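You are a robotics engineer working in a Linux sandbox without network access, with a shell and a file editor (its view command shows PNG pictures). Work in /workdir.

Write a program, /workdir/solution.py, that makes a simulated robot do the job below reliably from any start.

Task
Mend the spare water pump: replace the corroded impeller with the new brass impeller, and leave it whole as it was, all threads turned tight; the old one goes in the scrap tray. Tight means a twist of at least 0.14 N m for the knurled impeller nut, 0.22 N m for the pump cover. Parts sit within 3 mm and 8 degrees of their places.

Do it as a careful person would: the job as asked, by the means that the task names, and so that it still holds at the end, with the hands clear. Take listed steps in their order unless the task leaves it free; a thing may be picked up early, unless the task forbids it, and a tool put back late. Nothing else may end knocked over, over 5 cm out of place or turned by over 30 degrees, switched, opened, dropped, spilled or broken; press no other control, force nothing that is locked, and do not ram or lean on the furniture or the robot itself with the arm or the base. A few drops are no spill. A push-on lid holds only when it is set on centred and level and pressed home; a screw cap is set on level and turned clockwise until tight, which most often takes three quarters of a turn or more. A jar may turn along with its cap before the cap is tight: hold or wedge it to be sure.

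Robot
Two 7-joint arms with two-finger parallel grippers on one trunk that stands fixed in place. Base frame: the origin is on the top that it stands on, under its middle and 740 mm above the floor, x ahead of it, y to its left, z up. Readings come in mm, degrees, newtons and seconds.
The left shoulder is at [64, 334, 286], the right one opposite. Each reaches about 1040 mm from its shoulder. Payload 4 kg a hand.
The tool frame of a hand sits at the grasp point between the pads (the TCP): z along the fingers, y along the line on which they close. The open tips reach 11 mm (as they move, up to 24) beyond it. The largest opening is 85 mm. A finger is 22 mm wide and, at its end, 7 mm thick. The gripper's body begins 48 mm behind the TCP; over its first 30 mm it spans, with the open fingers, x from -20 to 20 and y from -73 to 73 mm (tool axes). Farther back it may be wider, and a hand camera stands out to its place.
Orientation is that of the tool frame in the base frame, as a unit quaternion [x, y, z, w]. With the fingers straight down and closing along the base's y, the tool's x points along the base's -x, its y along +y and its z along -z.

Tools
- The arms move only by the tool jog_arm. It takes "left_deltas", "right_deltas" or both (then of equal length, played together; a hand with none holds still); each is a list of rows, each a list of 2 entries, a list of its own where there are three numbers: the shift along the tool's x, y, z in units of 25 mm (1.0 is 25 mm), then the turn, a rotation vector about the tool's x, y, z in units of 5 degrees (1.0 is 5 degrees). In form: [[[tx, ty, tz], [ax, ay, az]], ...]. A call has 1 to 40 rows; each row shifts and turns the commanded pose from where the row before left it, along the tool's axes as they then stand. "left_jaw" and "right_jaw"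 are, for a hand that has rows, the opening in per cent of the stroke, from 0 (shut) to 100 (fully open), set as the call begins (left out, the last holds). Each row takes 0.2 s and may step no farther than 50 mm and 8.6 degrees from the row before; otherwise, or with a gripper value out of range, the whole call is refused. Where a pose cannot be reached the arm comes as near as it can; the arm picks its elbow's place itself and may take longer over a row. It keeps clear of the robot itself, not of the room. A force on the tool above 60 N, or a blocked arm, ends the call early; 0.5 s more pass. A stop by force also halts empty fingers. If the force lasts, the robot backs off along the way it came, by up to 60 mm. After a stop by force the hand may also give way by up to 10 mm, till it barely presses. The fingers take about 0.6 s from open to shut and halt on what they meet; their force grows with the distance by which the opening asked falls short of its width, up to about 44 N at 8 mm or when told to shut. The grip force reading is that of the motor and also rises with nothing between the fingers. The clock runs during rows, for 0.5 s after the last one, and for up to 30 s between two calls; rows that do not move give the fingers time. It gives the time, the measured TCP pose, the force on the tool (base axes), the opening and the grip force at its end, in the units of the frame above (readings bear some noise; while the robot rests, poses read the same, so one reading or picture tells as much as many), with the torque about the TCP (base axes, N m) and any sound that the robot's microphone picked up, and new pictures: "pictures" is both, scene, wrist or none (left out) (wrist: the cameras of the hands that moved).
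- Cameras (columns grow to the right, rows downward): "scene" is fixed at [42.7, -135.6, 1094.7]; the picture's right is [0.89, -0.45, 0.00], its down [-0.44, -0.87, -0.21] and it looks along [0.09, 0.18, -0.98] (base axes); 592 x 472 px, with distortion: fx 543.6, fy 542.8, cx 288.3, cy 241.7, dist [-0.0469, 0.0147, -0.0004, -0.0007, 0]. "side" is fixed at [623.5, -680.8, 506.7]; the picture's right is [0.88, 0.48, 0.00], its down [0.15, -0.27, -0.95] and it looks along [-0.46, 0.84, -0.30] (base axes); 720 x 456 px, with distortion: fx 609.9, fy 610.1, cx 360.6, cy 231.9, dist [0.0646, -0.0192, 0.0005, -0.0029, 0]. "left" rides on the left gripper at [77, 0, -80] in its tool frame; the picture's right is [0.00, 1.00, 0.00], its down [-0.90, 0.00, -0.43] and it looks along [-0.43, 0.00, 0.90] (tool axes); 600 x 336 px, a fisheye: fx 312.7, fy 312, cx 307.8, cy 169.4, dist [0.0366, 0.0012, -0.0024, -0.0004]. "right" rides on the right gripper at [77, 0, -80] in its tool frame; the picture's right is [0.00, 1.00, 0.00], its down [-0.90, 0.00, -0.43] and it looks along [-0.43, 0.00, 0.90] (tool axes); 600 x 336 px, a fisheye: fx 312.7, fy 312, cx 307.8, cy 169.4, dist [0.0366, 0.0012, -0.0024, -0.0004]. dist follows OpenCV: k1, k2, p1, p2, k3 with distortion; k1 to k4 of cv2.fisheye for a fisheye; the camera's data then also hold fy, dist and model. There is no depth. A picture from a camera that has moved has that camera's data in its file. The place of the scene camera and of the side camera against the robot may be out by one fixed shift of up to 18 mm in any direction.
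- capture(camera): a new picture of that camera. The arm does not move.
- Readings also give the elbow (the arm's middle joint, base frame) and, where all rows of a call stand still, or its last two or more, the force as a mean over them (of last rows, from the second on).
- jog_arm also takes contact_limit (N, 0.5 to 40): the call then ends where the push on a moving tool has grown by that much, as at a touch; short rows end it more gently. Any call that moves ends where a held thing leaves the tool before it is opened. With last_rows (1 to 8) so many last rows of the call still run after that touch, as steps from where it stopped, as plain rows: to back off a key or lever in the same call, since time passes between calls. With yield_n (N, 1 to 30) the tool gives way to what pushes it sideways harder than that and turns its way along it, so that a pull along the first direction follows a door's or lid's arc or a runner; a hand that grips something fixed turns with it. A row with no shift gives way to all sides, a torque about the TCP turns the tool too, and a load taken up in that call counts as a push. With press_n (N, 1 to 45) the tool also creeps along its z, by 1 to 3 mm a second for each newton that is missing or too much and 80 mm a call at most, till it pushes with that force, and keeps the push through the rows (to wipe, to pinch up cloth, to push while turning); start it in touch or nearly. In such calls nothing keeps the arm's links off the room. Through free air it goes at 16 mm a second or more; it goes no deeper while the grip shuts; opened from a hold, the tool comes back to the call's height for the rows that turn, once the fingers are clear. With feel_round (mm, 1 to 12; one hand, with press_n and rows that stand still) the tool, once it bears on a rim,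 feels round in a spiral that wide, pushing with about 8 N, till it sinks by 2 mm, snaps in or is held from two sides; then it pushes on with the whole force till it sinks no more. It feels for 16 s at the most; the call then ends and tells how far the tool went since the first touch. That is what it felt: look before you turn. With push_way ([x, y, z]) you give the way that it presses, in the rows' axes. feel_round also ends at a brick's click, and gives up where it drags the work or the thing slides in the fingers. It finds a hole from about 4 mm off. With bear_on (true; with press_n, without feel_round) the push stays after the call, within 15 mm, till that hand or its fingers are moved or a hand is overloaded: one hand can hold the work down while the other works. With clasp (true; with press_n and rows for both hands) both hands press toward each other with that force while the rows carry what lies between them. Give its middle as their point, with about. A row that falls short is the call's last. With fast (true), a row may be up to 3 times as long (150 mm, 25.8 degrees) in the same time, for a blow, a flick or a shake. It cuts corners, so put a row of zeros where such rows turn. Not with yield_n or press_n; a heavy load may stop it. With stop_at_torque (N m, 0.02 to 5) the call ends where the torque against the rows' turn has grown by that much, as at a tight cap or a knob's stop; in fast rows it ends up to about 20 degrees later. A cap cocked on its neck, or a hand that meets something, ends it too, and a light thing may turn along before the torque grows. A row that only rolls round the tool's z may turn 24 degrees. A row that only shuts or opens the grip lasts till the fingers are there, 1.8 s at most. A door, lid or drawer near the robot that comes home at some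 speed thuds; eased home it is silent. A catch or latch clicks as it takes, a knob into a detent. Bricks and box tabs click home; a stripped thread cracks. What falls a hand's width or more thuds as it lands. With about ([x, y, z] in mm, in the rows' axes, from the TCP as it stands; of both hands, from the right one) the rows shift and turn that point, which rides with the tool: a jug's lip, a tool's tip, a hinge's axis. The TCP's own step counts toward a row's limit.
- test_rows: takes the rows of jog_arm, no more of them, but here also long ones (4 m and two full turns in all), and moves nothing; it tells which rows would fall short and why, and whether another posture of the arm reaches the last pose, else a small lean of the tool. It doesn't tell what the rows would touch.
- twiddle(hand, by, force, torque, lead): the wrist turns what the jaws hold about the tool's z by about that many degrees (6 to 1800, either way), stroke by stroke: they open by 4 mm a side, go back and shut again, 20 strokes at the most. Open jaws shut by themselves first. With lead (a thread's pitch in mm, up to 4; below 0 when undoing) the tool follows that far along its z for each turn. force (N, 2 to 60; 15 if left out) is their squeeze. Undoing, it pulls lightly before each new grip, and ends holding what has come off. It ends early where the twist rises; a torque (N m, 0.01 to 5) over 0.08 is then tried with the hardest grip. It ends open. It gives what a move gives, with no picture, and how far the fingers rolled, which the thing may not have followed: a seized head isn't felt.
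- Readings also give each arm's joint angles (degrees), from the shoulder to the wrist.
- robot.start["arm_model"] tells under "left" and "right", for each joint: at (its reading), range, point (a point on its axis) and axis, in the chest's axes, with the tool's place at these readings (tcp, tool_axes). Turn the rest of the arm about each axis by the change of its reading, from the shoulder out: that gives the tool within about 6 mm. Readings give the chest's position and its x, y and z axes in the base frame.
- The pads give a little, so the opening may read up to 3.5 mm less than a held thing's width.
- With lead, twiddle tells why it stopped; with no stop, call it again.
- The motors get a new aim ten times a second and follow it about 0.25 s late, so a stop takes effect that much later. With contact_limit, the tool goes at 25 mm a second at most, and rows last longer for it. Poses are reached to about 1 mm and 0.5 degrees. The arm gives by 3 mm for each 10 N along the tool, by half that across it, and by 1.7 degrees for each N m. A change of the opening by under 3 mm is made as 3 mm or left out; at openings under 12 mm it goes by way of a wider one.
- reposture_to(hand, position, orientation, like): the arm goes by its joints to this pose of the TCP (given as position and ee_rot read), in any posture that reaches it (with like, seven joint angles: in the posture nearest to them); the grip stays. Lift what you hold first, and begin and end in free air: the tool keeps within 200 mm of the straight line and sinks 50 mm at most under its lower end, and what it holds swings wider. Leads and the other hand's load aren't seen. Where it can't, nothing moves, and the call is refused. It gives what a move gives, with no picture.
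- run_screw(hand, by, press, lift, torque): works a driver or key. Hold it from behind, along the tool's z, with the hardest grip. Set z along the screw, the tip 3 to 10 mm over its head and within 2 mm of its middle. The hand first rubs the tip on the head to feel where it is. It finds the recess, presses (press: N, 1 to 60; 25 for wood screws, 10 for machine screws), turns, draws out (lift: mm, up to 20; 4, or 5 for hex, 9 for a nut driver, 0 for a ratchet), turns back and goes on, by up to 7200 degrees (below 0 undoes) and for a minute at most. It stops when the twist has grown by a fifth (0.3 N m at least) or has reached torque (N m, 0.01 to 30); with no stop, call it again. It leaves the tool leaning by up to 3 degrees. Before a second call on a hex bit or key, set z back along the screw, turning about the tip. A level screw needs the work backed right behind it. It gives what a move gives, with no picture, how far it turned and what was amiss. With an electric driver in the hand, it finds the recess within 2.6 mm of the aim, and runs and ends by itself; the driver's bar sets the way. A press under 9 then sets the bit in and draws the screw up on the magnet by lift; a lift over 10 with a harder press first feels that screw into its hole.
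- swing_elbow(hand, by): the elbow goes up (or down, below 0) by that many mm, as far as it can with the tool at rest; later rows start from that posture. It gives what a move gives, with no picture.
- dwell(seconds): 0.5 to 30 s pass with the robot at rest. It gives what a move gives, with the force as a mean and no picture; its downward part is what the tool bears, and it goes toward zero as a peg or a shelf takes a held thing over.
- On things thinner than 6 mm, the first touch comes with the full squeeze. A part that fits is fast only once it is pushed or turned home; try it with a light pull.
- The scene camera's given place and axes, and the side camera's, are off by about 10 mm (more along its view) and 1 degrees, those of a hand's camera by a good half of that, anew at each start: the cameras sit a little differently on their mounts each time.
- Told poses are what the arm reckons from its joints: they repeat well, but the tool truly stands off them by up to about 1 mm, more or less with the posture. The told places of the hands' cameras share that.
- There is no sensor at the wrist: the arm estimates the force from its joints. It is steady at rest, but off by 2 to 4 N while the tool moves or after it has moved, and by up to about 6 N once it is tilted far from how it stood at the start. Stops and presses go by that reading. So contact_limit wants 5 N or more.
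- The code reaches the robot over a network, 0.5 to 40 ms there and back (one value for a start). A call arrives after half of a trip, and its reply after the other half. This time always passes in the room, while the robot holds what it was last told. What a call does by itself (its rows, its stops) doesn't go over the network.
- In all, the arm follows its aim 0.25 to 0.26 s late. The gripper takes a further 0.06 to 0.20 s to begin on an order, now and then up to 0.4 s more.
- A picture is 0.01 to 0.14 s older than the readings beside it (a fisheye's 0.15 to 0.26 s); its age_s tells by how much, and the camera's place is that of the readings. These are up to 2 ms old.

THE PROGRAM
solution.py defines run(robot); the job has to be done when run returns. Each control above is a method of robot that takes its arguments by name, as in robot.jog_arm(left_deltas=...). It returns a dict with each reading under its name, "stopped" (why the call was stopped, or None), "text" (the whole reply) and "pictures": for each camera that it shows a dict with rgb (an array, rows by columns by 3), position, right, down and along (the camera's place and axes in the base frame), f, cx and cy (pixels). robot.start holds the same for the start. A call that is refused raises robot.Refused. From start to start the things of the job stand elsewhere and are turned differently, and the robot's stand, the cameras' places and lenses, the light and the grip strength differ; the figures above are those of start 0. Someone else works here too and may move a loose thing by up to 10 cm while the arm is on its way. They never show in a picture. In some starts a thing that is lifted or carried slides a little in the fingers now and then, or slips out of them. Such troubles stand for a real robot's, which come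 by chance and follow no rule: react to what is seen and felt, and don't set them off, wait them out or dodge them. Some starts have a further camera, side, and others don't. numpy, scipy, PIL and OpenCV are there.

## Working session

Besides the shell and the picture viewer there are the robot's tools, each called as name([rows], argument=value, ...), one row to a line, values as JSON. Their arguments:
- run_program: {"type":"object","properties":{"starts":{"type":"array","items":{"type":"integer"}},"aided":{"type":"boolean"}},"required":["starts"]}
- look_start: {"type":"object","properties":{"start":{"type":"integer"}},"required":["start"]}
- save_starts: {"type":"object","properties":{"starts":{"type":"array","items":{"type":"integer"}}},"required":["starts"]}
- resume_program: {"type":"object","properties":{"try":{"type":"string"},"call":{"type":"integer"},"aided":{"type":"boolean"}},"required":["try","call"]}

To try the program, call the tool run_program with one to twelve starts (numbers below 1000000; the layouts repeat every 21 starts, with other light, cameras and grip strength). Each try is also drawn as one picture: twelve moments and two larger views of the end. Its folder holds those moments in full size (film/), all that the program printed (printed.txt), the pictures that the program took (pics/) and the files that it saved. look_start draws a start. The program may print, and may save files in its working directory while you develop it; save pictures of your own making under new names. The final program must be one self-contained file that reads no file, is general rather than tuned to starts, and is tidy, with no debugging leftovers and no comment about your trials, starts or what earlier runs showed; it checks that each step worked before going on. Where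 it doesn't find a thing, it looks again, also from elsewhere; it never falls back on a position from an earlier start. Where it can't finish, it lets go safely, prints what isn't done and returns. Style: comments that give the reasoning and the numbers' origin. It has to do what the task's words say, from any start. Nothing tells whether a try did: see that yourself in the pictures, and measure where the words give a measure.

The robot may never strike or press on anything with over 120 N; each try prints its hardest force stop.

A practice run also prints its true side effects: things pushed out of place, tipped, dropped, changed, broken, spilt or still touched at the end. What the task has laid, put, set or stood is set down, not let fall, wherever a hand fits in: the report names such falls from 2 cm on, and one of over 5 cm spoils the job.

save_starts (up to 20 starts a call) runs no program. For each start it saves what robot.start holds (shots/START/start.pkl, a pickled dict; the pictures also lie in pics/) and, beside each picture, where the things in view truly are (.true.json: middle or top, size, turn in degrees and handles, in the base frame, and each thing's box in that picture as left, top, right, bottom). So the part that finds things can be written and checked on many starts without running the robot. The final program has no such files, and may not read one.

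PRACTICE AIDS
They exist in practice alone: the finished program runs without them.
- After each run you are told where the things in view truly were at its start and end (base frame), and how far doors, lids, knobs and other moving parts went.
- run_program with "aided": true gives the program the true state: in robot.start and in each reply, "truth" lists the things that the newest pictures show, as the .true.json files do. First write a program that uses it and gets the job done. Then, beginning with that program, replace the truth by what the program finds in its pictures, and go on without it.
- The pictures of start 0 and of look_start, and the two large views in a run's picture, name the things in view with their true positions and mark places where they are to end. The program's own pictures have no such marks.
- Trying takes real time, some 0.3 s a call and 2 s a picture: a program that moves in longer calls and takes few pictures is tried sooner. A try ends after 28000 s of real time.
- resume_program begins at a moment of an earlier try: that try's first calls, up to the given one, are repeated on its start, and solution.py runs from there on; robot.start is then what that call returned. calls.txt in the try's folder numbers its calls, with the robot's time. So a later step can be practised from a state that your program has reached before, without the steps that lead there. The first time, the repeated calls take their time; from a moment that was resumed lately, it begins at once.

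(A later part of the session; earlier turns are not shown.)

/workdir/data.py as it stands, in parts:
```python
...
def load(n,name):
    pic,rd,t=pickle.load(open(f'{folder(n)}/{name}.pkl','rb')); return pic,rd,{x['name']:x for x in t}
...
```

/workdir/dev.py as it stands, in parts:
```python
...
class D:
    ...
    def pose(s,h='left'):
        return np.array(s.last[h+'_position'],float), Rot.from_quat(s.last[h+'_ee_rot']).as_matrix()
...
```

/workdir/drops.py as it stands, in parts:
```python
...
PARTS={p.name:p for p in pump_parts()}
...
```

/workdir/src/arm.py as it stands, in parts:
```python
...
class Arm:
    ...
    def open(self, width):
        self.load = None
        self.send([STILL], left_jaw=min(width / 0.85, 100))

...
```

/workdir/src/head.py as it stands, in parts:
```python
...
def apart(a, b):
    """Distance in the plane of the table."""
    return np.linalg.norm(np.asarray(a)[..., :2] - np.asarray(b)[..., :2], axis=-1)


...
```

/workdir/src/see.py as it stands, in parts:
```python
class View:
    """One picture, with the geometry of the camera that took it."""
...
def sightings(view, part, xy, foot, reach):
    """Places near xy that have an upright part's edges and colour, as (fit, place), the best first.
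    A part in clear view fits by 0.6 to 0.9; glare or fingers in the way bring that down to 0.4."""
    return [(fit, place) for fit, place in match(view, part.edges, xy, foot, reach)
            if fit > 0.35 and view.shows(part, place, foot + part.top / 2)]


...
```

```bash
cd /workdir && sed -n 1,390p src/job.py
```

```text
class Job:
    """Every trip starts and ends with the hand upright over the pump."""

    def __init__(self, robot):
        self.robot, self.arm = robot, Arm(robot)
        self.parts = self.cover, self.diffuser, self.nut, self.old, self.new = pump_parts()
        self.scene = View(robot.start["pictures"]["scene"])
        self.mount, self.shift = np.zeros(6), np.zeros(2)  # the hand camera's errors; see View
        self.axis = self.tray = None  # where the pump's axis and the tray's middle are
        self.table = None
        self.yaws = None              # the ends of the hand's stroke over the pump
        self.home = None              # readings from high over the pump, in the middle of that stroke
        self.before = []              # views from all round the pump, before anything was moved
        self.grips = []               # (closing direction, TCP) while the fingers were on the pump
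        self.way = []                 # the poses that led away from the pump
        self.twist = 0                # by how much the hand's yaw is past that of the part it holds
        self.misses = []              # poses at which the part of this step was looked for or gripped in vain
        self.shut = []                # poses that the arm set out for and did not get to

    # ----- getting about

    def fold_right_arm(self):
        """Shoulder to wrist joint angles that stand the right arm over its own base, inside the table's
        outline and clear of the left arm's reach. The upper arm is stood up first, so that the swing
        stays over the base; the left hand moves in before the right forearm takes its place."""
        swing, *_, roll = self.arm.read["right_joint angles"]
        self.arm.reposture("right", [swing, 0, swing - 8, 88, 0, 92, roll])
        self.arm.reposture("right", [-20, 0, -20, 88, 0, 92, roll])
        self.arm.move([250, -50, 400], -90)
        self.arm.reposture("right", [-73, 20, -108, 80, 0, 45, roll])

    def over_pump(self, z, yaw=None):
        self.arm.move([*self.axis, z], yaw, 0)

    def pump_yaw(self, yaw, period):
        """Of the yaws that repeat this one, that nearest to the middle of the hand's stroke over the pump."""
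        middle = np.mean(self.yaws)
        return middle + wrap(yaw - middle, period)

    def yaws_at(self, xy, yaw):
        """The yaws within the wrist's range over xy that are some multiple of 45 from this one."""
        return yaw + 45 * (round((self.arm.straight_yaw(xy) - yaw) / 45) + np.arange(-4, 5))

    def straighten(self):
        """The arm picks its own posture, and may come back to the pump with its wrist flipped or its elbow
        sunk, so that it cannot turn a full stroke. Flipping it back swings the hand wide, so it is done high up."""
        arm, pose, joints = self.arm, self.arm.pose, self.home["left_joint angles"]

        def flipped():
            return arm.joints[5] * joints[5] < 0

        if flipped():
            for yaw in np.linspace(*self.yaws, 5):
                if flipped() and arm.reaches((np.r_[self.axis, SURVEY], yaw, 0)):
                    self.over_pump(SURVEY, yaw)
                    with suppress(self.robot.Refused):  # from some yaws it finds no way
                        arm.reposture("left", joints, (arm.place, arm.axes))
                        arm.take_measured()
            arm.move(*pose)
        if arm.read["left_elbow"][2] < self.home["left_elbow"][2] - 40:
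            arm.read = self.robot.swing_elbow(hand="left", by=200)

    def follow(self, way):
        self.way = (self.way or [self.arm.pose]) + way
        self.arm.travel(way)

    def set_out(self, route):
        """Changes over to a route, where the two part. The turn over the pump that a route begins with
        is not undone on the way back."""
        shared = sum(one is other for one, other in zip(self.way, route))
        self.leave(max(shared - 1, 0))
        self.way = route
        wary = dict(contact_limit=12) if self.misses and not self.arm.load else {}  # see `margin`
        self.arm.travel(route[shared:] if shared else [(route[0][0], self.arm.yaw, 0), *route], **wary)

    def leave(self, until=0):
        """Goes back the way it came, from the leg of it that the hand is on."""
        if self.way:
            places = np.array([place for place, _, _ in self.way])
            off = np.linalg.norm(places - self.arm.place, axis=1)
            detours = off[:-1] + off[1:] - np.linalg.norm(np.diff(places, axis=0), axis=1)
            leg = max(np.argmax(detours < detours.min() + 1), until)
            self.arm.travel(self.way[until:leg + 1][::-1])
            self.way = []
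            if self.home and not until:
                self.straighten()

    def get_back(self):
        """Returns to the pump. The arm may have come by a posture in which the way back is shut;
        then the hand steps aside and goes up from there."""
        try:
            self.leave()
        except Blocked:
            if not self.way:
                raise
            self.arm.travel(self.way_out())
            self.way = []

    def way_out(self):
        arm, hub = self.arm, self.way[0]
        things, hold = self.things(), arm.load or Hold.on(self.diffuser)  # if empty, fingers half open
        clear = np.r_[arm.aim[:2], max(arm.aim[2], LOW)]
        for turn, step, angle in product((0, 45, -45, 90, -90), (0, 50, 100), range(0, 360, 45)):
            aside, yaw = clear + np.r_[step * bearing(angle), 0], arm.yaw + turn
            way = [(clear, arm.yaw, 0), (aside, yaw, 0), (np.r_[aside[:2], max(hub[0][2], HIGH)], yaw, 0), hub]
            if clearance(hold.balls(way[1]), things) > 0 and arm.reaches(*way):
                return way
        raise Trouble("the arm finds no way back to the pump")

    # ----- planning

    def things(self, but=None):
        """What stands on the table, as upright cylinders (place, radius, bottom, top)."""
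        things = [(self.axis, PUMP_RADIUS, 0, 150),
                  (self.axis, 76, 58, 150),   # the ring that its terminal box and outlet stand in
                  (self.axis, 48, 150, 198),  # its cover
                  (self.tray, 60, 0, TRAY_RIM)]
        things += [(part.place, part.radius, 0, part.ground + (2 * part.radius if part.tilted else part.top))
                   for part in self.parts if not part.in_pump and part is not but]
        return [thing for thing in things if thing[0] is not None]

    def obstacles(self, part, xy):
        """The same, without a part at xy and what it lies in or on."""
        in_tray, in_head = apart(xy, self.tray) < TRAY_INSIDE, apart(xy, self.axis) < 50
        return [thing for thing in self.things(but=part)
                if not (in_tray and thing[0] is self.tray or in_head and thing[0] is self.axis)]

    def missed(self, xy, reach=30):
        return sum(apart(place, xy) < reach for place, _, _ in self.misses)

    def margin(self, xy):
        """The balls and cylinders are drawn wide. After a miss they may overlap, and the hand feels its way."""
        return -10 if self.missed(xy) and not self.arm.load else 2

    def approaches(self, choices, xy, ground, chosen):
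        """For those (hold, yaw, lean) that leave the hand room at xy, the best first: the hold, the yaw for
        leaving the pump, a pose clear of the table's things, the standoff, and the poses to be reached beyond it.
        Costs are in mm of room given up."""
        arm, part, found = self.arm, choices[0][0].part, []
        things, known = self.obstacles(part, xy), self.table.known(self.things())
        for hold, yaw, lean in choices:
            rest = hold.pose(xy + hold.tipping(yaw, lean) * (hold is arm.load), ground, yaw, lean)
            near = backed(rest, part.standoff)
            low = backed(rest, np.clip((LOW - rest[0][2]) / np.cos(np.radians(lean)), part.standoff + 10, 140))
            # A part that is still tipped after this is next taken with a lean toward its top.
            tipped = abs(hold.slant + lean) > TOPPLE
            again = hold.pose(xy, ground, yaw, np.copysign(LEAN, hold.slant) * tipped if chosen else lean)
            gap = clearance(hold.sweep([low, rest, again], arm.load), things)
            wrists, cameras = np.stack([hold.balls(rest), hold.balls(again)], axis=1)[-3:-1]
            # A part that slips from a height fares badly, so the crossing is kept short: as much of
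            # the turn as can be is made over the pump's middle, where it would only drop back.
            start = np.clip(yaw, *self.yaws)
            cost = abs(yaw - start) / 3 + abs(start - arm.yaw) / 15 - min(gap, 20)
            cost -= 15 * (known(wrists) + known(cameras))
            cost += 40 * sum(apart(at, rest[0]) < 30 and abs(wrap(yaw - was, 180)) < 20 for at, was, _ in self.misses)
            shut = any(apart(at, near[0]) < 50 and abs(yaw - was) < 30 for at, was, _ in self.shut)
            if gap > self.margin(xy) and not shut and (known(cameras) or not chosen):
                found.append((cost, (hold, start, low, near, [backed(rest, -5), again])))
        return [approach for _, approach in sorted(found, key=FIRST)]

    def route(self, choices, xy, ground, chosen=False):
        """A way from over the pump to the standoff from a part that rests at xy, for the best of these
        (hold, yaw, lean), and that hold. None if there is none. Where the place was `chosen`, not given,
        the camera too has to be over known ground, and the hand has to get at the part again."""
        arm, approaches = self.arm, self.approaches(choices, xy, ground, chosen)
        things, known = self.obstacles(choices[0][0].part, xy), self.table.known(self.things())

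        def free(hold, way):
            return clearance(hold.sweep(way, arm.load), things) > self.margin(xy)

        for hold, _, low, near, beyond in approaches if self.way else []:  # on the table already: stay low
            way = [self.way[-2], low]
            if free(hold, way) and known(np.linspace(way[0][0], low[0], 7)[1:]):
                if arm.reaches(*way, *beyond, *way[::-1]):
                    return self.way[:-1] + [low, near], hold
        # The right forearm overhangs a part of the table. The hand gets under it from a place beside it.
        sides = [xy + radius * bearing(angle) for radius in (120, 180) for angle in range(0, 360, 30) if not chosen]
        for side in [None, *sorted(filter(known, sides), key=lambda side: apart(side, self.axis) + apart(side, xy))]:
            for hold, start, low, near, beyond in approaches:
                hub, top = np.r_[self.axis, hold.carry], max(hold.carry, low[0][2])
                places = [np.r_[low[0][:2], top]] if side is None else [np.r_[side, top], np.r_[side, low[0][2]]]
                way = [(hub, start, 0), *[(place, *low[1:]) for place in places], low]
                back = self.way[::-1] or [(hub, arm.yaw, 0)]
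                if free(hold, way[1:]) and arm.reaches(*back, *way, *beyond, *way[::-1]):
                    return way + [near], hold
        return None

    def route_to(self, part):
        """A route for taking a part as it lies, from as nearly over its top as the hand gets. As a last
        resort the hand lies almost flat, camera up, to reach in between the pump and the robot."""
        def awkwardness(choice):
            hold, _, lean = choice
            return abs(lean) > LEAN, hold.askew, abs(lean if hold.askew else hold.slant)

        choices = [(Hold.on(part, part.axis, yaw, lean), yaw, lean)
                   for yaw in self.yaws_at(part.place, part.yaw) for lean in (0, 20, -20, LEAN, -LEAN, -62)]
        choices = sorted(filter(FIRST, choices), key=awkwardness)
        routes = (self.route(list(alike), part.place, part.ground) for _, alike in groupby(choices, awkwardness))
        return next(filter(None, routes), None)

    def route_round(self, part):
        """A route for taking a part from straight above, by whatever of it the fingers get round. For the
        nut in the pump's head they close along the wall, and keep 4 nearer to the shaft so as to pass it."""
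        outward, cramped = heading(part.place - self.axis), part is self.nut and part.ground > HEAD
        width = min(2 * part.radius, 71)  # the widest that leaves the open fingers their room
        hold = Hold(part, np.array([0, 0, pads(width)]), np.array([0, 1, 0]), width, room=2.5 if cramped else 7)
        yaws = [yaw for yaw in self.yaws_at(part.place, outward) if not cramped or abs(wrap(yaw - outward, 180)) < 1]
        xy, ground = part.place - 4 * cramped * bearing(outward), part.ground + part.height(part.axis) - part.radius
        return self.route([(hold, yaw, 0) for yaw in yaws], xy, ground)

    def route_to_disc(self, part):
        """A route for pinching the disc of a part that stands on edge in the pump's head, where the wall keeps
        the fingers from its hub. The tips go 12 down the disc, which is 8 thick, and stay just over hub and shaft."""
        disc, rim, _, top = part.body
        level, upward = np.r_[bearing(heading(part.axis)), 0], UP - part.axis[2] * part.axis
        pinch = np.r_[part.place, part.ground + part.height(part.axis)] + (rim - top) / 2 * part.axis
        pinch += (disc - 5) * upward / np.linalg.norm(upward)
        offset = (top - rim) / 2 * level - (disc - 5) * UP  # to its middle, once the pads have stood it straight
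        choices = [(Hold(part, [0, 0, pads(8)] + offset @ tool_axes(yaw), level @ tool_axes(yaw), 8, room=6), yaw, 0)
                   for yaw in self.yaws_at(part.place, heading(level)) if abs(wrap(yaw - heading(level), 180)) > 89]
        return self.route(choices, (pinch + offset)[:2], (pinch + offset)[2] - disc)

    # ----- finding the pump

    def look(self):
        self.arm.settle()  # a picture is up to 0.26 s old, and the arm settles 0.25 s late
        view = View(self.robot.capture(camera="left")["pictures"]["left"], self.mount, self.shift)
        if self.table:
            self.table.add(view)
        return view

    def survey(self, stops, z):
        """Views from over these (place, yaw). The hand keeps within 300 of the trunk, where the room is
        free at this height, and turns so that it gets there."""
        arm = self.arm
        for xy, yaw in stops:
            place = np.r_[xy * min(1, 300 / apart(xy, (0, 0))), z]
            ways = ([(np.r_[arm.aim[:2], z], arm.yaw, 0), (place, yaw + turn, 0)] for turn in (0, 45, -45, 90, -90))
            way = next((way for way in ways if arm.reaches(*way)), None)
            if way:
                with suppress(Blocked):
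                    self.follow(way)
                    yield self.look()
                self.get_back()

    def find_pump(self):
        """Looks where the scene camera has the cover, and then from a ring round the trunk."""
        cover = self.cover
        places = [xy for _, xy in sightings(self.scene, cover, (0, 0), cover.seat, 330)[:2]]
        places += [220 * bearing(angle) for angle in (-20, -60, 20, -100, -140)]
        for view in self.survey([(xy, self.arm.yaw) for xy in places], 400):
            for _, xy in sightings(view, cover, self.arm.aim[:2], cover.seat, 200)[:2]:
                if self.sight_pump(xy):
                    return
        raise Trouble("the pump is nowhere to be seen")

    def yaw_range(self, xy):
        """The yaws at which the hand can work on a pump at xy: of the stretches that allow a quarter
        turn with some to spare, that which has the camera facing most nearly ahead."""
        def works(yaw):
            return self.arm.reaches(*[(np.r_[xy, z], yaw, 0) for z in (self.arm.aim[2], 155)])  # below any grip

        straight = 15 * round(self.arm.straight_yaw(xy) / 15)
        stretches = [list(yaws) for good, yaws in groupby(range(straight - 195, straight + 196, 15), works) if good]
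        # At most 240 of each is used: farther round, the elbow has to swing out to help the wrist.
        stretches = [sorted(one, key=lambda yaw: abs(yaw - straight))[:17] for one in stretches if np.ptp(one) > 100]
        return min(((min(one), max(one)) for one in stretches), key=lambda ends: abs(np.mean(ends)), default=None)

    def sight_pump(self, xy):
        """Calibrates on what looks like the cover. A picture of one, as on the leaflet, fails here,
        because it does not keep its place between the views."""
        arm, start, pictures = self.arm, self.arm.pose, []
        yaws = self.yaw_range(xy) if apart(xy, (0, 0)) < 330 else None
        if yaws is None:
            return False
        for z, share in zip((400, SURVEY, 250, 250, 250, 250, SURVEY, SURVEY), (0.5, 0, 0, 0.33, 0.67, 1, 1, 0.5)):
            pose = np.r_[xy, z], yaws[0] + share * np.ptp(yaws), 0
            if arm.reaches(pose):
                arm.move(*pose)
                pictures.append(self.look().picture)
        axis, mount, agreeing = calibrate(pictures, self.cover, xy)
        if agreeing < 5:  # four would only just fix the eight unknowns
            arm.move(*start)
            return False
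        self.axis, self.mount, self.way = axis, mount, []
        yaws = self.yaw_range(axis) or yaws
        half = np.ptp(yaws) // 45 * 45 / 2  # a stroke is a multiple of 45 long, so that each new grip meets flats
        self.yaws = np.mean(yaws) - half, np.mean(yaws) + half
        self.table = Table(axis, [(0, 0), self.robot.start["arm_model"]["right"]["point"][0]])
        for picture in pictures:
            self.table.add(View(picture, mount))
        self.over_pump(SURVEY, np.mean(self.yaws))
        self.home = arm.read
        self.over_pump(HIGH)
        return True

    def feel_axis(self):
        """Shut on a part of the pump, the hand is drawn onto its axis along the line of closing."""
        self.grips.append((self.arm.axes[:2, 1], self.arm.place[:2]))

    def refine_axis(self):
        """Grips at several yaws give the axis to a few tenths. The camera is out by as much elsewhere."""
        ways, places = np.array(self.grips).transpose(1, 0, 2)
        change = np.linalg.lstsq(ways, np.sum(ways * (places - self.axis), axis=1), rcond=0.2)[0]
        self.axis, self.shift = self.axis + change, self.shift + change

    def find_shaft(self):
        """Reads how the shaft's square is turned, where it shows bright in the old impeller's hub. The
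        camera is brought nearly over it, so that the stud on it hides nothing."""
        old, readings = self.old, []
        for turn in (0, 30, -30, 45, -45):
            yaw = np.mean(self.yaws) + turn
            pose = np.r_[self.axis - 60 * bearing(yaw), 205], yaw, 0
            if len(readings) < 3 and self.arm.reaches(pose):
                self.follow([pose])
                readings.append(square_yaw(self.look(), self.axis, old.seat + old.top, old.square))
                self.leave()
        total = sum(clarity * np.exp(4j * np.radians(yaw)) for yaw, clarity in readings)
        if abs(total) < 0.3:  # less than one clear reading
            raise Trouble("the square of the shaft cannot be made out")
        old.yaw = self.new.seat_yaw = np.degrees(np.angle(total)) / 4 + 22.5  # see `note`

    # ----- finding the loose things

    def tour(self, guesses):
        """Views from over these places, from halfway to them, and then from all round the pump."""
        stops = [(xy + share * (self.axis - xy), np.mean(self.yaws) + turn)
                 for xy in guesses for share, turn in ((0, 30), (0.5, -30))]
        ring = [(self.axis + 150 * bearing(60 * count), self.yaws[count % 2]) for count in range(6)]
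        ring.sort(key=lambda stop: apart(stop[0], guesses[0]) if guesses else 0)
        return self.survey(stops + ring, SURVEY)

    def map_table(self):
        self.before = list(self.tour([]))

    def search(self, name, find, guess=None):
        """Looks from one place after another until `find` sees the thing clearly, or takes the best of
        all. Gives its place and the view of it."""
        best = (0.5, None, None)
        for view in self.tour([xy for _, xy in find(self.scene)[:1]] if guess is None else [guess]):
            best = max([best] + [(fit, xy, view) for fit, xy in find(view)], key=FIRST)
            if best[0] > 0.68:  # other things on the table fit by up to 0.64
                break
        self.leave()
        if best[1] is None:
            raise Trouble(f"the {name} is nowhere to be seen")
        return best[1:]

    def find_tray(self):
        def find(view):  # the pump's board has a like outline
            return [(fit, xy) for fit, xy in match_tray(view, self.axis, 350) if apart(xy, self.axis) > 110]

        self.tray, _ = self.search("scrap tray", find, self.tray)

    def find_impeller(self):
        def find(view):  # the pump's brass fittings are within 70 of its axis
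            return [(fit, xy) for fit, xy in sightings(view, self.new, self.axis, 0, 400) if apart(xy, self.axis) > 70]

        xy, view = self.search(self.new.name, find)
        self.note(self.new, view, xy, UP, 0)
        self.table.bare |= self.table.under([(xy, self.new.radius)], 10)

    def note(self, part, view, xy, axis, ground):
        """Takes down how a part lies. Unless it is propped up, one view tells its place and turn more finely."""
        if part is self.nut and axis @ part.axis < 0:  # it looks the same from both ends
            axis = -axis
        part.place, part.axis, part.ground = xy, axis, ground
        if part.tilted:
            if not part.propped:
                axes = [Rotation.from_rotvec(np.radians(turn) * UP).apply(axis) for turn in range(-9, 10, 3)]
                _, part.place, part.axis, _ = posture([view], part, xy, 5, ground, axes)
            part.yaw = heading(part.axis)
        elif not part.propped and (axis[2] > 0 or part is self.nut):
            part.place = next((place for _, place in match(view, part.edges, xy, ground, 5)), xy)
            if part.square:  # the hub is an octagon with its corners on the square's axes
                part.yaw = square_yaw(view, part.place, ground + part.top, part.square)[0] + 22.5

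    def spot(self, part):
        """Looks at a part from its standoff. False if it is not there, or the other impeller is."""
        view = self.look()
        fit, xy, axis, ground = posture([view], part, part.place, 35, part.ground, part.postures(), trust=0.06)
        twins = [other for other in self.parts if other.body == part.body and other is not part]
        seen = fit > 0.35 and not any(view.shows(twin, xy, ground + twin.top / 2) for twin in twins)
        if seen:
            self.note(part, view, xy, axis, ground)
        return seen

    def grounds(self, xy):
        """The heights that a part at xy may lie on, the likeliest first."""
        if apart(xy, self.tray) < TRAY_INSIDE:
```

```bash
cd /workdir && sed -n 391,760p src/job.py; cat src/hook.py
```

```text
            return [TRAY_FLOOR]
        return [BOARD_TOP / 2, 0, BOARD_TOP] if apart(xy, self.axis) < BOARD_CORNER else [0]

    def may_lean(self, part, xy):
        """Whether a part at xy can touch the tray or the pump's board."""
        return min(apart(xy, self.tray) - TRAY_CORNER, apart(xy, self.axis) - BOARD_CORNER) < part.radius

    def lead(self, views, part, xy, reach, ground, propped=False):
        """A lead on a lost part, as `posture` gives it. A wrong one fits by up to 0.5, so what speaks against it
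        is taken off: the table was not seen bare there, something fitted as well before, another part lies there."""
        fit, xy, axis, _ = posture(views, part, xy, reach, ground, part.postures(propped))
        if fit > 0.3 and not self.table.bare[self.table.cell(xy)]:
            before = posture(self.before, part, xy, 3, ground, [axis])[0]
            fit -= (0.05 if self.may_lean(part, xy) else 0.15) + max(before - 0.2, 0)
        others = [(other.place, other.radius) for other in self.parts if not other.in_pump and other is not part]
        taken = any(apart(xy, place) < radius for place, radius in others + [(self.axis, PUMP_RADIUS)])
        return fit - 0.05 * propped - taken, xy, axis, ground  # of so many more tilts, one fits a little better

    def find_part(self, part, *given):
        """Finds a part on the table, however it lies, unless a given lead is better. Each view is searched
        on its own, and the best leads are then judged by all views."""
        def merit(lead):  # a miss there costs as much as being 500 from where the part was last
            return lead[0] - 0.1 * self.missed(lead[1]) - 0.0002 * apart(lead[1], part.place)

        views, leads, found = [], [], []
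        for view in self.tour([part.place]):
            views.append(view)
            leads += [self.lead([view], part, xy, 20, self.grounds(xy)[0])
                      for xy in self.table.suspects(view, part) if apart(xy, self.axis) < 380]
            leads = sorted(leads, key=merit)[-8:]
            found = [self.lead(views, part, xy, 10, ground) for _, xy, _, _ in leads for ground in self.grounds(xy)]
            found.sort(key=merit)
            found += [self.lead(views, part, xy, 10, ground, propped=True)
                      for _, xy, _, ground in found[-3:] if self.may_lean(part, xy) and part is not self.nut]
            found += given
            if len(views) > 1 and any(merit(lead) > 0.65 for lead in found):
                self.leave()
                break
        best = max((lead for lead in found if lead[0] > 0.3), key=merit, default=None)
        if not best or merit(best) < 0.2 or len(self.misses) > TRIES:
            raise Trouble(f"the {part.name} is nowhere to be seen")
        self.note(part, min(views, key=lambda view: apart(view.place, best[1])), *best[1:])

    def recover(self, part):
        """Finds a part that has slipped, been missed or been moved. It may have dropped back into the pump."""
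        self.over_pump(HIGH)
        self.arm.open(85)
        views = []
        for yaw in np.linspace(*self.yaws, 3):
            self.over_pump(HIGH + 15, yaw)
            views.append(self.look())
        # A part on its seat fits by 0.7 or more, the head without it by 0.5 at most.
        part.in_pump = fit_on_seat(views, part, self.axis) > 0.58 and self.missed(self.axis, 8) < 2
        if not part.in_pump:
            fit, *lie = posture_in_head(views, part, self.axis)
            self.find_part(part, (fit + 0.2 * part.vanes, *lie))  # vanes blur the outline by that much

    # ----- taking and laying

    def grasp(self, hold, depth):
        """Goes so far along the fingers, and shuts them. If their tips land, the part stands higher than thought."""
        arm, part = self.arm, hold.part
        if arm.slide(depth * arm.aim_axes[:, 2]):
            arm.travel([backed(arm.pose, 2 + tips(hold.width) - tips(hold.jaw))])
        arm.grip(hold)
        part.yaw += wrap(arm.yaw - part.yaw, 45)  # the pads turn it until they lie on its flats
        self.twist = arm.yaw - part.yaw

    def pick(self, part):
        """Takes a part from where it lies. It is looked at from close by first, since it may have been
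        moved. If look after look shows it lying differently, it is in none of its usual postures."""
        arm, doubts = self.arm, 0
        while not part.propped and doubts + self.missed(part.place) < 4:
            way, hold = self.route_to(part) or (None, None)
            seen, place, axis = False, part.place, part.axis
            if way:
                arm.open(hold.jaw)
                self.set_out(way)
                seen = self.spot(part)
                turn = wrap(part.yaw - arm.yaw, 45)
                # The route holds for a small change only.
                as_thought = apart(part.place, place) < 8 and part.axis @ axis > 0.95
                if seen and as_thought and abs(turn) < (20 if part.tilted else 8):
                    arm.travel([backed(hold.pose(part.place, part.ground, arm.yaw + turn, arm.lean), part.standoff)])
                    return self.grasp(hold, part.standoff)
                self.leave()
            doubts = doubts + 1 if seen else 0
            if not seen:
                self.misses.append((place, arm.yaw, 0))
                self.recover(part)
                if part.in_pump:
                    return self.take_out(part)
        return self.fish(part)

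    def fish(self, part):
        """Takes a part that lies propped up. One more view would not tell its tilt, so a light pull is the check."""
        arm, routes = self.arm, [self.route_round]
        if part.propped and part is not self.nut and self.missed(part.place) < 3:
            on_edge = part.ground > HEAD and abs(part.axis[2]) < 0.4 and part is not self.cover
            routes.insert(0, self.route_to_disc if on_edge else self.route_to)
        way, hold = next(filter(None, (route(part) for route in routes)), (None, None))
        if not way:
            raise Trouble(f"the hand cannot get at the {part.name}")
        arm.open(hold.jaw)
        self.set_out(way)
        arm.settle()
        arm.travel(way[-1:])
        self.grasp(hold, part.standoff)
        if arm.slide(20 * UP):
            arm.load = None
            raise Slip(f"the fingers caught something other than the {part.name}")

    def take_out(self, part):
        """Takes a part off the pump, unscrewing it if need be."""
        arm, hold = self.arm, Hold.on(part)
        arm.open(hold.jaw)
        self.over_pump(HIGH, self.yaws[0] if part.turns else self.pump_yaw(part.yaw, 45))
        arm.settle()
        foot = part.seat + part.loose * part.turns * part.pitch
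        self.over_pump(foot + part.top + tips(0) + 12)
        self.grasp(hold, arm.aim[2] - foot - part.grip)
        if part.turns:
            self.unscrew(part)
        elif part is self.diffuser:
            part.seat_yaw = part.yaw
        if arm.slide_to(hold.carry - 12, step=5):
            arm.load = None
            raise Slip("what the fingers hold is stuck on the pump")
        part.in_pump, part.place, part.axis, part.ground = False, self.axis, UP, 0

    def take(self, part):
        if part.in_pump:
            self.take_out(part)
        elif not self.arm.load:
            self.pick(part)

    def lay(self, xy, ground, lean, chosen=False):
        """Sets the held part down there, and sees that it stays. False, and the part kept, if there is
        no way or something is under it."""
        arm, hold, part = self.arm, self.arm.load, self.arm.load.part
        choices = [(hold, yaw, lean) for yaw in self.yaws_at(xy, arm.yaw)]
        way, _ = self.route(choices, xy, ground, chosen) or (None, None)
        if not way:
            return False
        self.set_out(way)
        # It may have slid in the fingers by up to 12, so from 18 up it goes straight down, so as not to skid.
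        # A part that is held askew may hang lower yet.
        landed = not arm.slide(backed(way[-1], -part.standoff)[0] + 18 * UP - arm.aim) or hold.askew
        if landed:
            arm.slide(-38 * UP)
            arm.open(hold.jaw)
            part.place, part.ground, part.yaw, part.fell = xy, ground, arm.yaw - self.twist, False
            part.axis = max(part.postures(), key=lambda axis: axis @ arm.axes @ hold.axis)
        arm.travel(way[-1:])
        if landed:
            seen = self.spot(part)
            self.leave()
            if not seen:
                self.find_part(part)
        return landed

    def lay_aside(self):
        """Lays the held part on bare table."""
        hold, part = self.arm.load, self.arm.load.part
        for lean in hold.leans:
            for xy in islice(self.table.spots(self.things(but=part), part.radius, self.arm.place), 25):
                if self.lay(xy, 0, lean, chosen=True):
                    return
        raise Trouble(f"there is no room to lay the {part.name}")

    def seat(self, part):
        """Lowers the held part into the pump and lets go. False, and the part kept, if it does not go in."""
        arm, hold = self.arm, self.arm.load
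        rest = part.seat + part.turns * part.pitch + part.grip

        def is_in():  # a part that misses stops at least 4 too high
            return arm.place[2] < rest + 2

        self.leave()
        arm.settle()
        self.over_pump(hold.carry - 10, arm.yaw if part.turns else self.pump_yaw(part.seat_yaw + self.twist, 90))
        arm.slide_to(rest - 7, force=10)
        felt = not is_in()
        if felt:
            arm.press([STILL] * 2, press_n=8, feel_round=4)
        if not is_in() and part.square:  # on the shaft but turned a little: rock it by 10 degrees each way
            arm.press([[[0, 0, 0], [0, 0, 0.4 * way]] for way in [1] * 5 + [-1] * 10 + [1] * 5], press_n=6)
        if part is self.nut and arm.place[2] < rest - 4:  # upside down, it passes over the thread without catching
            hold.axis = -hold.axis
        part.in_pump = is_in() and hold.straight
        if part.in_pump:
            arm.open(hold.jaw)
        if felt:
            arm.come_free(hold.carry)
        if felt or not part.in_pump:
            self.over_pump(hold.carry)
        return part.in_pump

    # ----- threads

    def regrip(self, part, yaw, turns_off):
        """Takes a new hold on a threaded part that is so many turns from tight."""
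        hold = Hold.on(part)
        self.arm.open(hold.jaw)
        self.arm.roll(yaw)
        self.over_pump(part.seat + part.grip + part.pitch * np.clip(turns_off, 0, part.turns))
        self.arm.grip(hold)

    def unscrew(self, part):
        """Strokes anticlockwise, from a grip at the stroke's start, until a light pull lifts the part.
        The arm's give takes up the rise within a stroke."""
        arm, (low, high) = self.arm, self.yaws
        turned = part.loose * part.turns
        while turned < part.turns + 3:
            self.feel_axis()
            arm.roll(high)
            self.feel_axis()
            self.refine_axis()
            turned += (high - low) / 360
            if turned > part.turns - 0.3:
                part.loose = True
                if not arm.slide(8 * UP, step=2):
                    self.twist = arm.yaw - part.yaw
                    return
            self.regrip(part, low, turned)
        raise Trouble(f"the {part.name} does not come off")

    def screw_on(self, part):
        """Strokes clockwise until the part is tight. False if it never is.

        The full grip is the torque limiter: at 0.5 N m on the nut and 1 N m on the cover, well over what
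        is asked, the flats begin to prise the fingers apart. The opening shows that far more surely than
        the noisy torque reading does, so both are asked for, in steps of 6 degrees near the thread's end."""
        arm, (low, high) = self.arm, self.yaws
        turned, start = 0, arm.yaw  # the first grip is on the flats that it was brought by
        while turned < part.turns + 2:
            self.regrip(part, start, part.turns - turned)
            arm.move(arm.aim - (0.5 + part.pitch * (start - low) / 360) * UP)  # a light push all through the stroke
            arm.roll(max(start - 360 * max(part.turns - 0.2 - turned, 0), low))
            narrowest, twist = arm.width, 0
            while arm.yaw > low + 1:
                arm.roll(max(arm.yaw - 6, low))
                narrowest, twist = min(narrowest, arm.width), max(twist, arm.read["left_ft_torque"][2])
                if arm.width > narrowest + 0.5 and twist > 2 * part.tight:
                    print(f"The {part.name} is tight: {twist:.2f} N m.")
                    return True
            turned, start = turned + (start - low) / 360, high
        return False

    def stands_home(self, part):
        """Feels the height of a part's top with the shut fingertips: a cocked one jams tight too high."""
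        arm, top = self.arm, part.seat + part.top + tips(0)
        arm.open(arm.load.jaw)
        self.over_pump(top + 10)
        arm.open(0)
        home = arm.slide_to(top - 6, step=2) and arm.place[2] < top + 2
        self.over_pump(top + 10)
        return home

    # ----- the steps

    def put_aside(self, part):
        """Done once the part has been set down on the table. One that fell there is taken up again, for
        what was made out from afar may be something else, and the part still in the pump's head."""
        self.take(part)
        self.lay_aside()
        return not (part.ground or part.propped)

    def scrap(self, part):
        """Done once the part has been set down and seen within the tray, whose sides are 47 from its middle."""
        self.find_tray()
        if not (part.in_pump or part.fell or self.arm.load) and apart(part.place, self.tray) < 35:
            return True
        self.take(part)
        if not any(self.lay(self.tray, TRAY_FLOOR, lean) for lean in self.arm.load.leans):
            self.lay_aside()
        return False

    def check_scrap(self):
        self.misses = []
        self.find_part(self.old)
        self.persist(self.scrap, self.old)

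    def refit(self, part):
        """Done once the part has gone down to its seat and, if it has a thread, is tight."""
        self.take(part)
        if part.propped or not self.arm.load.straight or not self.seat(part):  # a new, straight grip is needed
            self.lay_aside()
            return False
        home = not part.turns or (self.screw_on(part) and self.stands_home(part))
        self.arm.open(Hold.on(part).jaw)
        self.over_pump(HIGH)
        return home

    def persist(self, attempt, part):
        """Makes an attempt until it says that it is done."""
        arm, lost, self.misses = self.arm, False, []
        for _ in range(TRIES):
            try:
                self.get_back()
                if lost:
                    self.recover(part)
                    lost = False
                if attempt(part):
                    return
            except Slip as slip:
                print(f"Looking again: {slip}.")
                arm.take_measured()
                if arm.load:
                    part.fell = True
                else:
                    self.misses.append(arm.pose)
                arm.open(arm.width + 2 * Hold.room)
                part.place, part.in_pump, lost = arm.place[:2], False, True
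            except Blocked as block:
                print(f"Trying another way: {block}.")
                self.shut += self.way[-1:]
        raise Trouble(f"{TRIES} tries with the {part.name} have failed")

    def steps(self):
        """As (name, method, its arguments)."""
        return [
            ("fold the right arm away", self.fold_right_arm),
            ("find the pump", self.find_pump),
            ("look round the table", self.map_table),
            ("find the scrap tray", self.find_tray),
            ("find the brass impeller", self.find_impeller),
            ("unscrew the cover", self.persist, self.put_aside, self.cover),
            ("lift out the diffuser ring", self.persist, self.put_aside, self.diffuser),
            ("unscrew the nut", self.persist, self.put_aside, self.nut),
            ("find the shaft", self.find_shaft),
            ("put the corroded impeller in the scrap tray", self.persist, self.scrap, self.old),
            ("fit the brass impeller", self.persist, self.refit, self.new),
            ("screw the nut tight", self.persist, self.refit, self.nut),
            ("put the diffuser ring back", self.persist, self.refit, self.diffuser),
            ("screw the cover tight", self.persist, self.refit, self.cover),
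            ("see that the corroded impeller is still in the tray", self.check_scrap),
            ("lift the hand clear", self.over_pump, SURVEY)]

    def let_go(self):
        """Sets down what is held on whatever is under it, and goes up."""
        arm = self.arm
        arm.take_measured()
        if arm.load:
            arm.slide_to(0)
            arm.open(arm.load.jaw)
        self.get_back()
        arm.slide_to(max(arm.aim[2], SURVEY))


def run(robot):
    job = Job(robot)
    steps = job.steps()
    for done, (_, step, *arguments) in enumerate(steps):
        try:
            step(*arguments)
        except (Trouble, robot.Refused) as trouble:
            print(f"Stopped: {trouble}. Not done: {'; '.join(name for name, *_ in steps[done:])}.")
            try:
                job.let_go()
            except (Trouble, robot.Refused) as further:
                print(f"The hand could not be cleared: {further}.")
            return
    print("The pump is mended.")


# ======================= DEV HOOK (not in the final program) =======================
import functools, pickle, time, traceback
_L = open('log.txt', 'w'); _T = {}; _N = {'reach': 0, 'look': 0}; _J = []; _NOTE = []; _CHEAT = False
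np.set_printoptions(precision=1, suppress=True, linewidth=200)
_NAMES = {'pump cover': 'pump cover', 'diffuser ring': 'diffuser ring', 'impeller nut': 'knurled impeller nut', 'corroded impeller': 'corroded impeller', 'brass impeller': 'new brass impeller'}
def _log(*a): print(*a, file=_L, flush=True)
def _truth(r):
    for t in r.get('truth') or []: _T[t['name']] = t
def _true(part):
    t = _T.get(_NAMES[part.name]); return t and (np.array(t['centre']), t.get('yaw'), t.get('tilt'))
def _belief(p): return f"{p.place} g{p.ground} tilt {np.degrees(np.arccos(p.axis[2])):.0f} yaw {p.yaw:.0f}"
_send = Arm.send
def _send2(self, rows, **o):
    try: return _send(self, rows, **o)
    finally:
        r = self.read; _truth(r); heard = [l for l in r['text'].split('\n') if 'heard' in l]
        _log(f"    t={r['time_s']:.1f} n={len(rows)} {o} p={self.place} d={self.place - self.aim} yaw={self.yaw:.0f} lean={self.lean} F={r['left_ft_force']} Tz={r['left_ft_torque'][2]} w={r['left_width']} g={r['left_finger_force']}", 'J=%s E=%s' % (np.round(r['left_joint angles']).astype(int).tolist(), r['left_elbow'][2]) if len(rows) > 6 else '', (r['stopped'] or '')[:150], *heard)
        for l in r['text'].split('\n'):
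            if 'out of reach' in l: _log('    REACH', l[:300])
        if heard: _NOTE.append(f"t={r['time_s']:.0f} {heard[0][7:30]}")
        if 'feel_round' in o or 'press_n' in o: _NOTE.append(f"t={r['time_s']:.0f} {'feel' if 'feel_round' in o else 'rock'} {self.load and self.load.part.name[:8]} z={self.place[2]}")
Arm.send = _send2
class _Rec:
    def __init__(s, r): s._r = r; s._f = open('calls.pkl', 'wb'); pickle.dump(dict(r.start), s._f)
    def __getattr__(s, n):
        f = getattr(s._r, n)
        if n in ('start', 'Refused'): return f
        def g(**k):
            try: r = f(**k)
            except s._r.Refused as e: pickle.dump((n, k, str(e)), s._f); s._f.flush(); raise
            pickle.dump((n, k, {a: b for a, b in r.items() if a != 'truth'}), s._f); s._f.flush(); return r
        return g
class _Proxy:
    def __init__(s, r): s._r = _Rec(r)
    def __getattr__(s, n): return getattr(s._r, n)
    def test_rows(s, **k):
        _N['reach'] += 1; r = s._r.test_rows(**k); t = r['text']
        _WHY.append('ok' if 'every row is in reach' in t else 'arm' if 'other arm' in t else 'body' if "robot's body" in t else 'joint' if 'at its end' in t else 'other'); _TXT[:] = [t]
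        return r
_WHY = []; _TXT = []
def _look(self):
    self.arm.settle()
    r = self.robot.capture(camera='left'); _truth(r); _N['look'] += 1
    view = View(r['pictures']['left'], self.mount, self.shift)
    state = dict(shift=self.shift, axis=self.axis, tray=self.tray, yaws=self.yaws, t=self.arm.read['time_s'], misses=list(self.misses), truth=dict(_T),
                 parts={p.name: {k: v for k, v in vars(p).items() if k in ('place', 'axis', 'ground', 'yaw', 'in_pump', 'loose', 'seat_yaw')} for p in self.parts})
    pickle.dump((view.picture, self.mount, self.arm.pose, r.get('truth'), list(_J), state), open(f"look{_N['look']:03d}.pkl", 'wb'))
    _log('    LOOK', _N['look'])
    if self.table: self.table.add(view)
    return view
Job.look = _look
_posture = posture
def posture(views, part, xy, reach, *a, **k):
    out = _posture(views, part, xy, reach, *a, **k)
    if _J and _J[-1].startswith('spot'): _log('    FIT %.2f' % out[0], out[1:])
    return out
def _wrong(part):
    t = _true(part)
    if not t or part.in_pump: return False
    cls = lambda tilt: 0 if tilt < 40 else 1 if tilt < 150 else 0 if part.name == 'impeller nut' else 2
    return apart(part.place, t[0]) > 8 or cls(t[2]) != cls(np.degrees(np.arccos(part.axis[2])))
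def _wrap(name):
    f = getattr(Job, name)
    @functools.wraps(f)
    def g(self, *a, **k):
        part = next((x for x in a if isinstance(x, Part)), self.arm.load and self.arm.load.part); n = _N['reach']; t0 = time.process_time()
        _J.append(name + (':' + part.name if part else ''))
        if name not in ('route', 'straighten'): _log('>' * len(_J), _J[-1], f"t={self.arm.read['time_s']:.0f}")
        try:
            out = f(self, *a, **k)
            if name == 'route': _log('    ROUTE', a[1], 'slant', a[0][0][0].slant, out and (out[1].slant, out[1].width, len(out[0]), out[0][-1]), 'tests', {w: _WHY[n:].count(w) for w in set(_WHY[n:])})
            elif name in ('sight_pump', 'unscrew'): _log('    AXIS', out, self.axis, np.round(self.mount, 2).tolist(), self.yaws, _true(self.cover))
            elif name == 'find_shaft': _log('    SHAFT', self.old.yaw - 22.5, _true(self.old))
            elif name == 'find_tray': _log('    TRAY', self.tray, _T.get('scrap tray', {}).get('centre'))
            elif name in ('find_part', 'spot', 'recover'):
                bad = out is not False and _wrong(part)
                _log('    PART', out, _belief(part), part.in_pump, 'true', _true(part), 'WRONG' * int(bad), f'cpu {time.process_time() - t0:.1f}')
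                if bad and name != 'recover': _NOTE.append(f"t={self.arm.read['time_s']:.0f} WRONG {_J[-1][:14]}")
                if bad and _CHEAT and name == 'find_part':
                    t = _true(part); part.place = t[0][:2]; part.ground = 0
            elif out is not None: _log('    =', name, out)
            if out is False and name in ('seat', 'spot', 'screw_on', 'stands_home', 'sight_pump'): _NOTE.append(f"t={self.arm.read['time_s']:.0f} FALSE {_J[-1][:16]}")
            return out
        except Exception as e:
            _log('    !!', name, repr(e)); raise
        finally: _J.pop()
    setattr(Job, name, g)
for _n in 'find_pump sight_pump find_tray find_impeller find_part spot find_shaft route straighten pick fish lay_aside take_out recover unscrew screw_on stands_home seat put_aside scrap refit let_go'.split(): _wrap(_n)
_run = run
def run(robot):
    _truth(robot.start); box = []; init = Job.__init__
    def init2(self, r): init(self, r); box.append(self)
    Job.__init__ = init2
    try: _run(_Proxy(robot))
    except Exception: print(traceback.format_exc()[-600:]); _log(traceback.format_exc())
    print(f"t={box[0].arm.read['time_s']:.0f}", _N, *_NOTE[:14], sep=' | ')
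```

```bash
cd /workdir && ls runs | tail -20 && cat t40.py && cat t39.py && cat t41.py && cat ed.py && cat lg.py
```

```text
042_start245
042_start246
042_start247
042_start248
042_start249
042_start250
042_start251
043_start250
044_start252
044_start253
044_start254
044_start255
044_start256
044_start257
044_start258
044_start259
044_start260
044_start261
044_start262
044_start263
# first-view fits of the cover, true and false
from drops import *
cover=PARTS['pump cover']; T=[];F=[];E=[]
for d in sorted(glob.glob('runs/03[2-9]_*')+glob.glob('runs/04*')):
    row=[]
    for n in (1,2):
        try: p,m,pose,t,st,*state=pickle.load(open(f'{d}/look{n:03d}.pkl','rb'))
        except Exception: continue
        v=View(p); true=(150,-130) if apart(pose[0],(150,-130))<apart(pose[0],(20,-200)) else (20,-200)
        if '044_start258' in d: true=(20,-200)
        s=sightings(v,cover,pose[0][:2],140,200)
        T.append((max([a for a,b in s if apart(b,true)<30],default=0),d[5:],n)); F+=[(round(a,2),d[5:],n,b.round()) for a,b in s if apart(b,true)>=30]
        E+=[apart(b,true) for a,b in s[:1] if apart(b,true)<30]
print(len(T),[(round(a,2),b,n) for a,b,n in sorted(T)[:10]],np.percentile([t[0] for t in T],[10,50]))
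print(len(F),sorted(F,key=FIRST)[-8:]); print(np.percentile(E,[50,90,99,100]))
import pickle,glob,sys
for run in sys.argv[1:]:
    f=open(f'runs/{run}/calls.pkl','rb'); pickle.load(f); out=[];s=''
    for i in range(100):
        try: n,k,r=pickle.load(f)
        except EOFError: break
        if n=='test_rows': t=r['text']; s+='o' if 'every row is in reach' in t else 'a' if 'other arm' in t else 'b' if "robot's body" in t else 'j' if 'at its end' in t else '?'
        elif s:
            if len(s)>20: out.append(s)
            s=''
    print(run,out)
from drops import *
cover=PARTS['pump cover']; ims=[];lab=[]
for run in ('038_start201','044_start252','038_start206'):
    for n in (1,2,3):
        p,m,pose,t,st,*state=pickle.load(open(f'runs/{run}/look{n:03d}.pkl','rb')); v=View(p)
        print(run,n,st,np.round(pose[0]),pose[1],[(round(a,2),b.round().tolist(),bool(v.shows(cover,b,169))) for a,b in match(v,cover.edges,pose[0][:2],140,200)[:3]])
        ims.append(v.rgb); lab.append(f'{run} {n}')
sheet(ims,3,labels=lab)
class Ed:
    def __init__(s,f): s.f='/workdir/src/'+f+'.py'; s.t=open(s.f).read()
    def rep(s,a,b):
        assert s.t.count(a)==1,(s.t.count(a),a); s.t=s.t.replace(a,b); open(s.f,'w').write(s.t); return s
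    def between(s,a,b,new):
        i=s.t.index(a); j=s.t.index(b,i); s.t=s.t[:i]+new+s.t[j:]; open(s.f,'w').write(s.t); return s
import sys,re
# lg.py RUNDIR t0 t1 [nomoves]  -> compact log excerpt
d,t0,t1=sys.argv[1],float(sys.argv[2]),float(sys.argv[3]); t=0
for l in open(f'/workdir/runs/{d}/log.txt'):
    m=re.search(r't=([0-9.]+)',l)
    if m: t=float(m.group(1))
    if t0<=t<=t1 and not (len(sys.argv)>4 and l.startswith('    t=')):
        l=re.sub(r'np\.(float|int)\d+|array','',l); l=re.sub(r'(\d\.\d\d)\d+',r'\1',l); l=re.sub(r' +',' ',l)
        l=l.replace("stopped in row","STOP").replace("(left hand): the force on the tool changed by as much as was asked; the commanded pose now lies on the row's line, as far along as t","contact").replace("'contact_limit'","cl").replace("'left_jaw'","jaw").replace(' lean=0','').replace(' {}','')
        print(l.rstrip()[:230])
```

```bash
cd /workdir && export OMP_NUM_THREADS=1 OPENBLAS_NUM_THREADS=1 && cat > t42.py <<'E'
# cover fits in the high calibration views, by yaw
from drops import *
cover=PARTS['pump cover']; rows=[]
for d in sorted(glob.glob('runs/038_*')+glob.glob('runs/04[0-4]*')):
    out=[]
    for n in range(1,20):
        try: p,m,pose,t,st,*state=pickle.load(open(f'{d}/look{n:03d}.pkl','rb'))
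        except Exception: continue
        if 'find_pump' not in st: break
        if pose[0][2]<300: continue
        v=View(p); B=int(d.split('start')[1])%21 in (2,3,4,6,9,16,18,20); true=(20,-200) if B else (150,-130)
        s=sightings(v,cover,pose[0][:2],140,200)
        out.append(f"{'s' if len(st)>1 else 'f'}{pose[0][2]/100:.0f}/{pose[1]:.0f}:{max([a for a,b in s if apart(b,true)<30],default=0):.2f}")
    print(d[5:],'B' if B else 'A',*out[:7])
E
python3 t42.py
```

```text
038_start200 A f4/-90:0.63 s4/-75:0.67 s3/-195:0.80 s3/45:0.80 s3/-75:0.74
038_start201 A f4/-90:0.00 f4/-90:0.00 f4/-90:0.43 s4/-75:0.00 s3/-195:0.51 s3/45:0.51 s3/-75:0.00
038_start202 A f4/-90:0.66 s4/-75:0.58 s3/-195:0.76 s3/45:0.75 s3/-75:0.53
038_start203 A f4/-90:0.58 s4/-75:0.54 s3/-195:0.68 s3/45:0.68 s3/-75:0.54
038_start204 A f4/-90:0.60 s4/-75:0.53 s3/-195:0.71 s3/45:0.73 s3/-75:0.66
038_start205 B f4/-90:0.51 s4/-232:0.55 s3/-285:0.54 s3/-180:0.40 s3/-232:0.52
038_start206 A f4/-90:0.47 s4/-75:0.37 s3/-195:0.49 s3/45:0.52 s3/-75:0.46
038_start207 B f4/-90:0.65 s4/30:0.72 s3/-30:0.71 s3/90:0.65 s3/30:0.70
038_start208 A f4/-90:0.52 s4/-75:0.42 s3/-195:0.53 s3/45:0.61 s3/-75:0.37
038_start209 B f4/-90:0.70 s4/30:0.76 s3/-30:0.76 s3/90:0.76 s3/30:0.75
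038_start210 A f4/-90:0.67 s4/-75:0.56 s3/-195:0.66 s3/45:0.62 s3/-75:0.51
038_start211 A f4/-90:0.61 s4/-75:0.52 s3/-195:0.60 s3/45:0.61 s3/-75:0.45
040_start224 A f4/-90:0.47 s4/-75:0.47 s3/-195:0.53 s3/45:0.53 s3/-75:0.46
040_start225 A f4/-90:0.75 s4/-75:0.72 s3/-195:0.69 s3/45:0.65 s3/-75:0.70
040_start226 B f4/-90:0.74 s4/38:0.77 s3/-15:0.74 s3/90:0.72 s3/38:0.73
040_start227 A f4/-90:0.62 s4/-75:0.61 s3/-195:0.70 s3/45:0.71 s3/-75:0.56
040_start228 B f4/-90:0.59 s4/22:0.73 s3/-45:0.69 s3/90:0.65 s3/22:0.68
040_start229 A f4/-90:0.64 s4/-75:0.55 s3/-195:0.64 s3/45:0.67 s3/-75:0.61
040_start230 B f4/-90:0.60 s4/30:0.66 s3/-30:0.66 s3/90:0.62 s3/30:0.64
040_start231 A f4/-90:0.73 s4/-75:0.71 s3/-195:0.68 s3/45:0.61 s3/-75:0.72
040_start232 A f4/-90:0.52 s4/-75:0.41 s3/-195:0.73 s3/45:0.76 s3/-75:0.67
040_start233 B f4/-90:0.64 s4/30:0.73 s3/-30:0.77 s3/90:0.72 s3/30:0.73
040_start234 B f4/-90:0.67 s4/22:0.72 s3/-45:0.66 s3/90:0.65 s3/22:0.66
040_start235 B f4/-90:0.76 s4/22:0.75 s3/-45:0.67 s3/90:0.68 s3/22:0.71
041_start236 A f4/-90:0.47 s4/-75:0.49 s3/-195:0.53 s3/45:0.62 s3/-75:0.44
041_start237 B f4/-90:0.55 s4/30:0.65 s3/-30:0.62 s3/90:0.57 s3/30:0.58
041_start238 A f4/-90:0.48 s4/-75:0.47 s3/-195:0.56 s3/45:0.61 s3/-75:0.42
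041_start239 A f4/-90:0.64 s4/-75:0.58 s3/-195:0.70 s3/45:0.69 s3/-75:0.67
041_start240 B f4/-90:0.52 s4/30:0.63 s3/-30:0.52 s3/90:0.51 s3/30:0.53
041_start241 A f4/-90:0.69 s4/-75:0.67 s3/-195:0.68 s3/45:0.75 s3/-75:0.69
041_start242 A f4/-90:0.57 s4/-75:0.51 s3/-195:0.59 s3/45:0.64 s3/-75:0.49
041_start243 A f4/-90:0.68 s4/-75:0.53 s3/-195:0.76 s3/45:0.71 s3/-75:0.76
042_start244 A f4/-90:0.69 s4/-75:0.68 s3/-195:0.75 s3/45:0.78 s3/-75:0.67
042_start245 A f4/-90:0.71 s4/-75:0.68 s3/-195:0.72 s3/45:0.75 s3/-75:0.69
042_start246 A f4/-90:0.67 s4/-75:0.66 s3/-195:0.76 s3/45:0.69 s3/-75:0.64
042_start247 B f4/-90:0.49 s4/30:0.57 s3/-30:0.47 s3/90:0.47 s3/30:0.48
042_start248 A f4/-90:0.59 s4/-75:0.53 s3/-195:0.70 s3/45:0.69 s3/-75:0.49
042_start249 B f4/-90:0.59 s4/30:0.66 s3/-30:0.58 s3/90:0.55 s3/30:0.57
042_start250 A f4/-90:0.63 s4/-75:0.58 s3/-195:0.66 s3/45:0.69 s3/-75:0.53
042_start251 B f4/-90:0.61 s4/30:0.68 s3/-30:0.67 s3/90:0.66 s3/30:0.63
043_start250 B
044_start252 A f4/-90:0.00 f4/-90:0.00 f4/-90:0.00 f4/-90:0.61 s4/-75:0.00 s3/-195:0.49 s3/45:0.50
044_start253 A f4/-90:0.52 s4/-75:0.43 s3/-195:0.54 s3/45:0.59 s3/-75:0.39
044_start254 B f4/-90:0.73 s4/22:0.76 s3/-45:0.68 s3/90:0.73 s3/22:0.70
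044_start255 B f4/-90:0.60 s4/22:0.69 s3/-45:0.59 s3/90:0.58 s3/22:0.61
044_start256 B f4/-90:0.55 s4/22:0.72 s3/-45:0.72 s3/90:0.69 s3/22:0.71
044_start257 A f4/-90:0.58 s4/-75:0.48 s3/-195:0.58 s3/45:0.59 s3/-75:0.41
044_start258 B f4/-90:0.72 f4/-90:0.00 s4/-60:0.00 s3/-180:0.00 s3/60:0.00 s3/-60:0.00
044_start259 A f4/-90:0.52 s4/-75:0.53 s3/-195:0.61 s3/45:0.69 s3/-75:0.48
044_start260 A f4/-90:0.55 s4/-75:0.43 s3/-195:0.65 s3/45:0.71 s3/-75:0.36
044_start261 B f4/-90:0.67 s4/30:0.73 s3/-30:0.79 s3/90:0.73 s3/30:0.74
044_start262 A f4/-90:0.43 s4/-75:0.37 s3/-195:0.71 s3/45:0.71 s3/-75:0.62
044_start263 A f4/-90:0.59 s4/-75:0.53 s3/-195:0.67 s3/45:0.67 s3/-75:0.63
```

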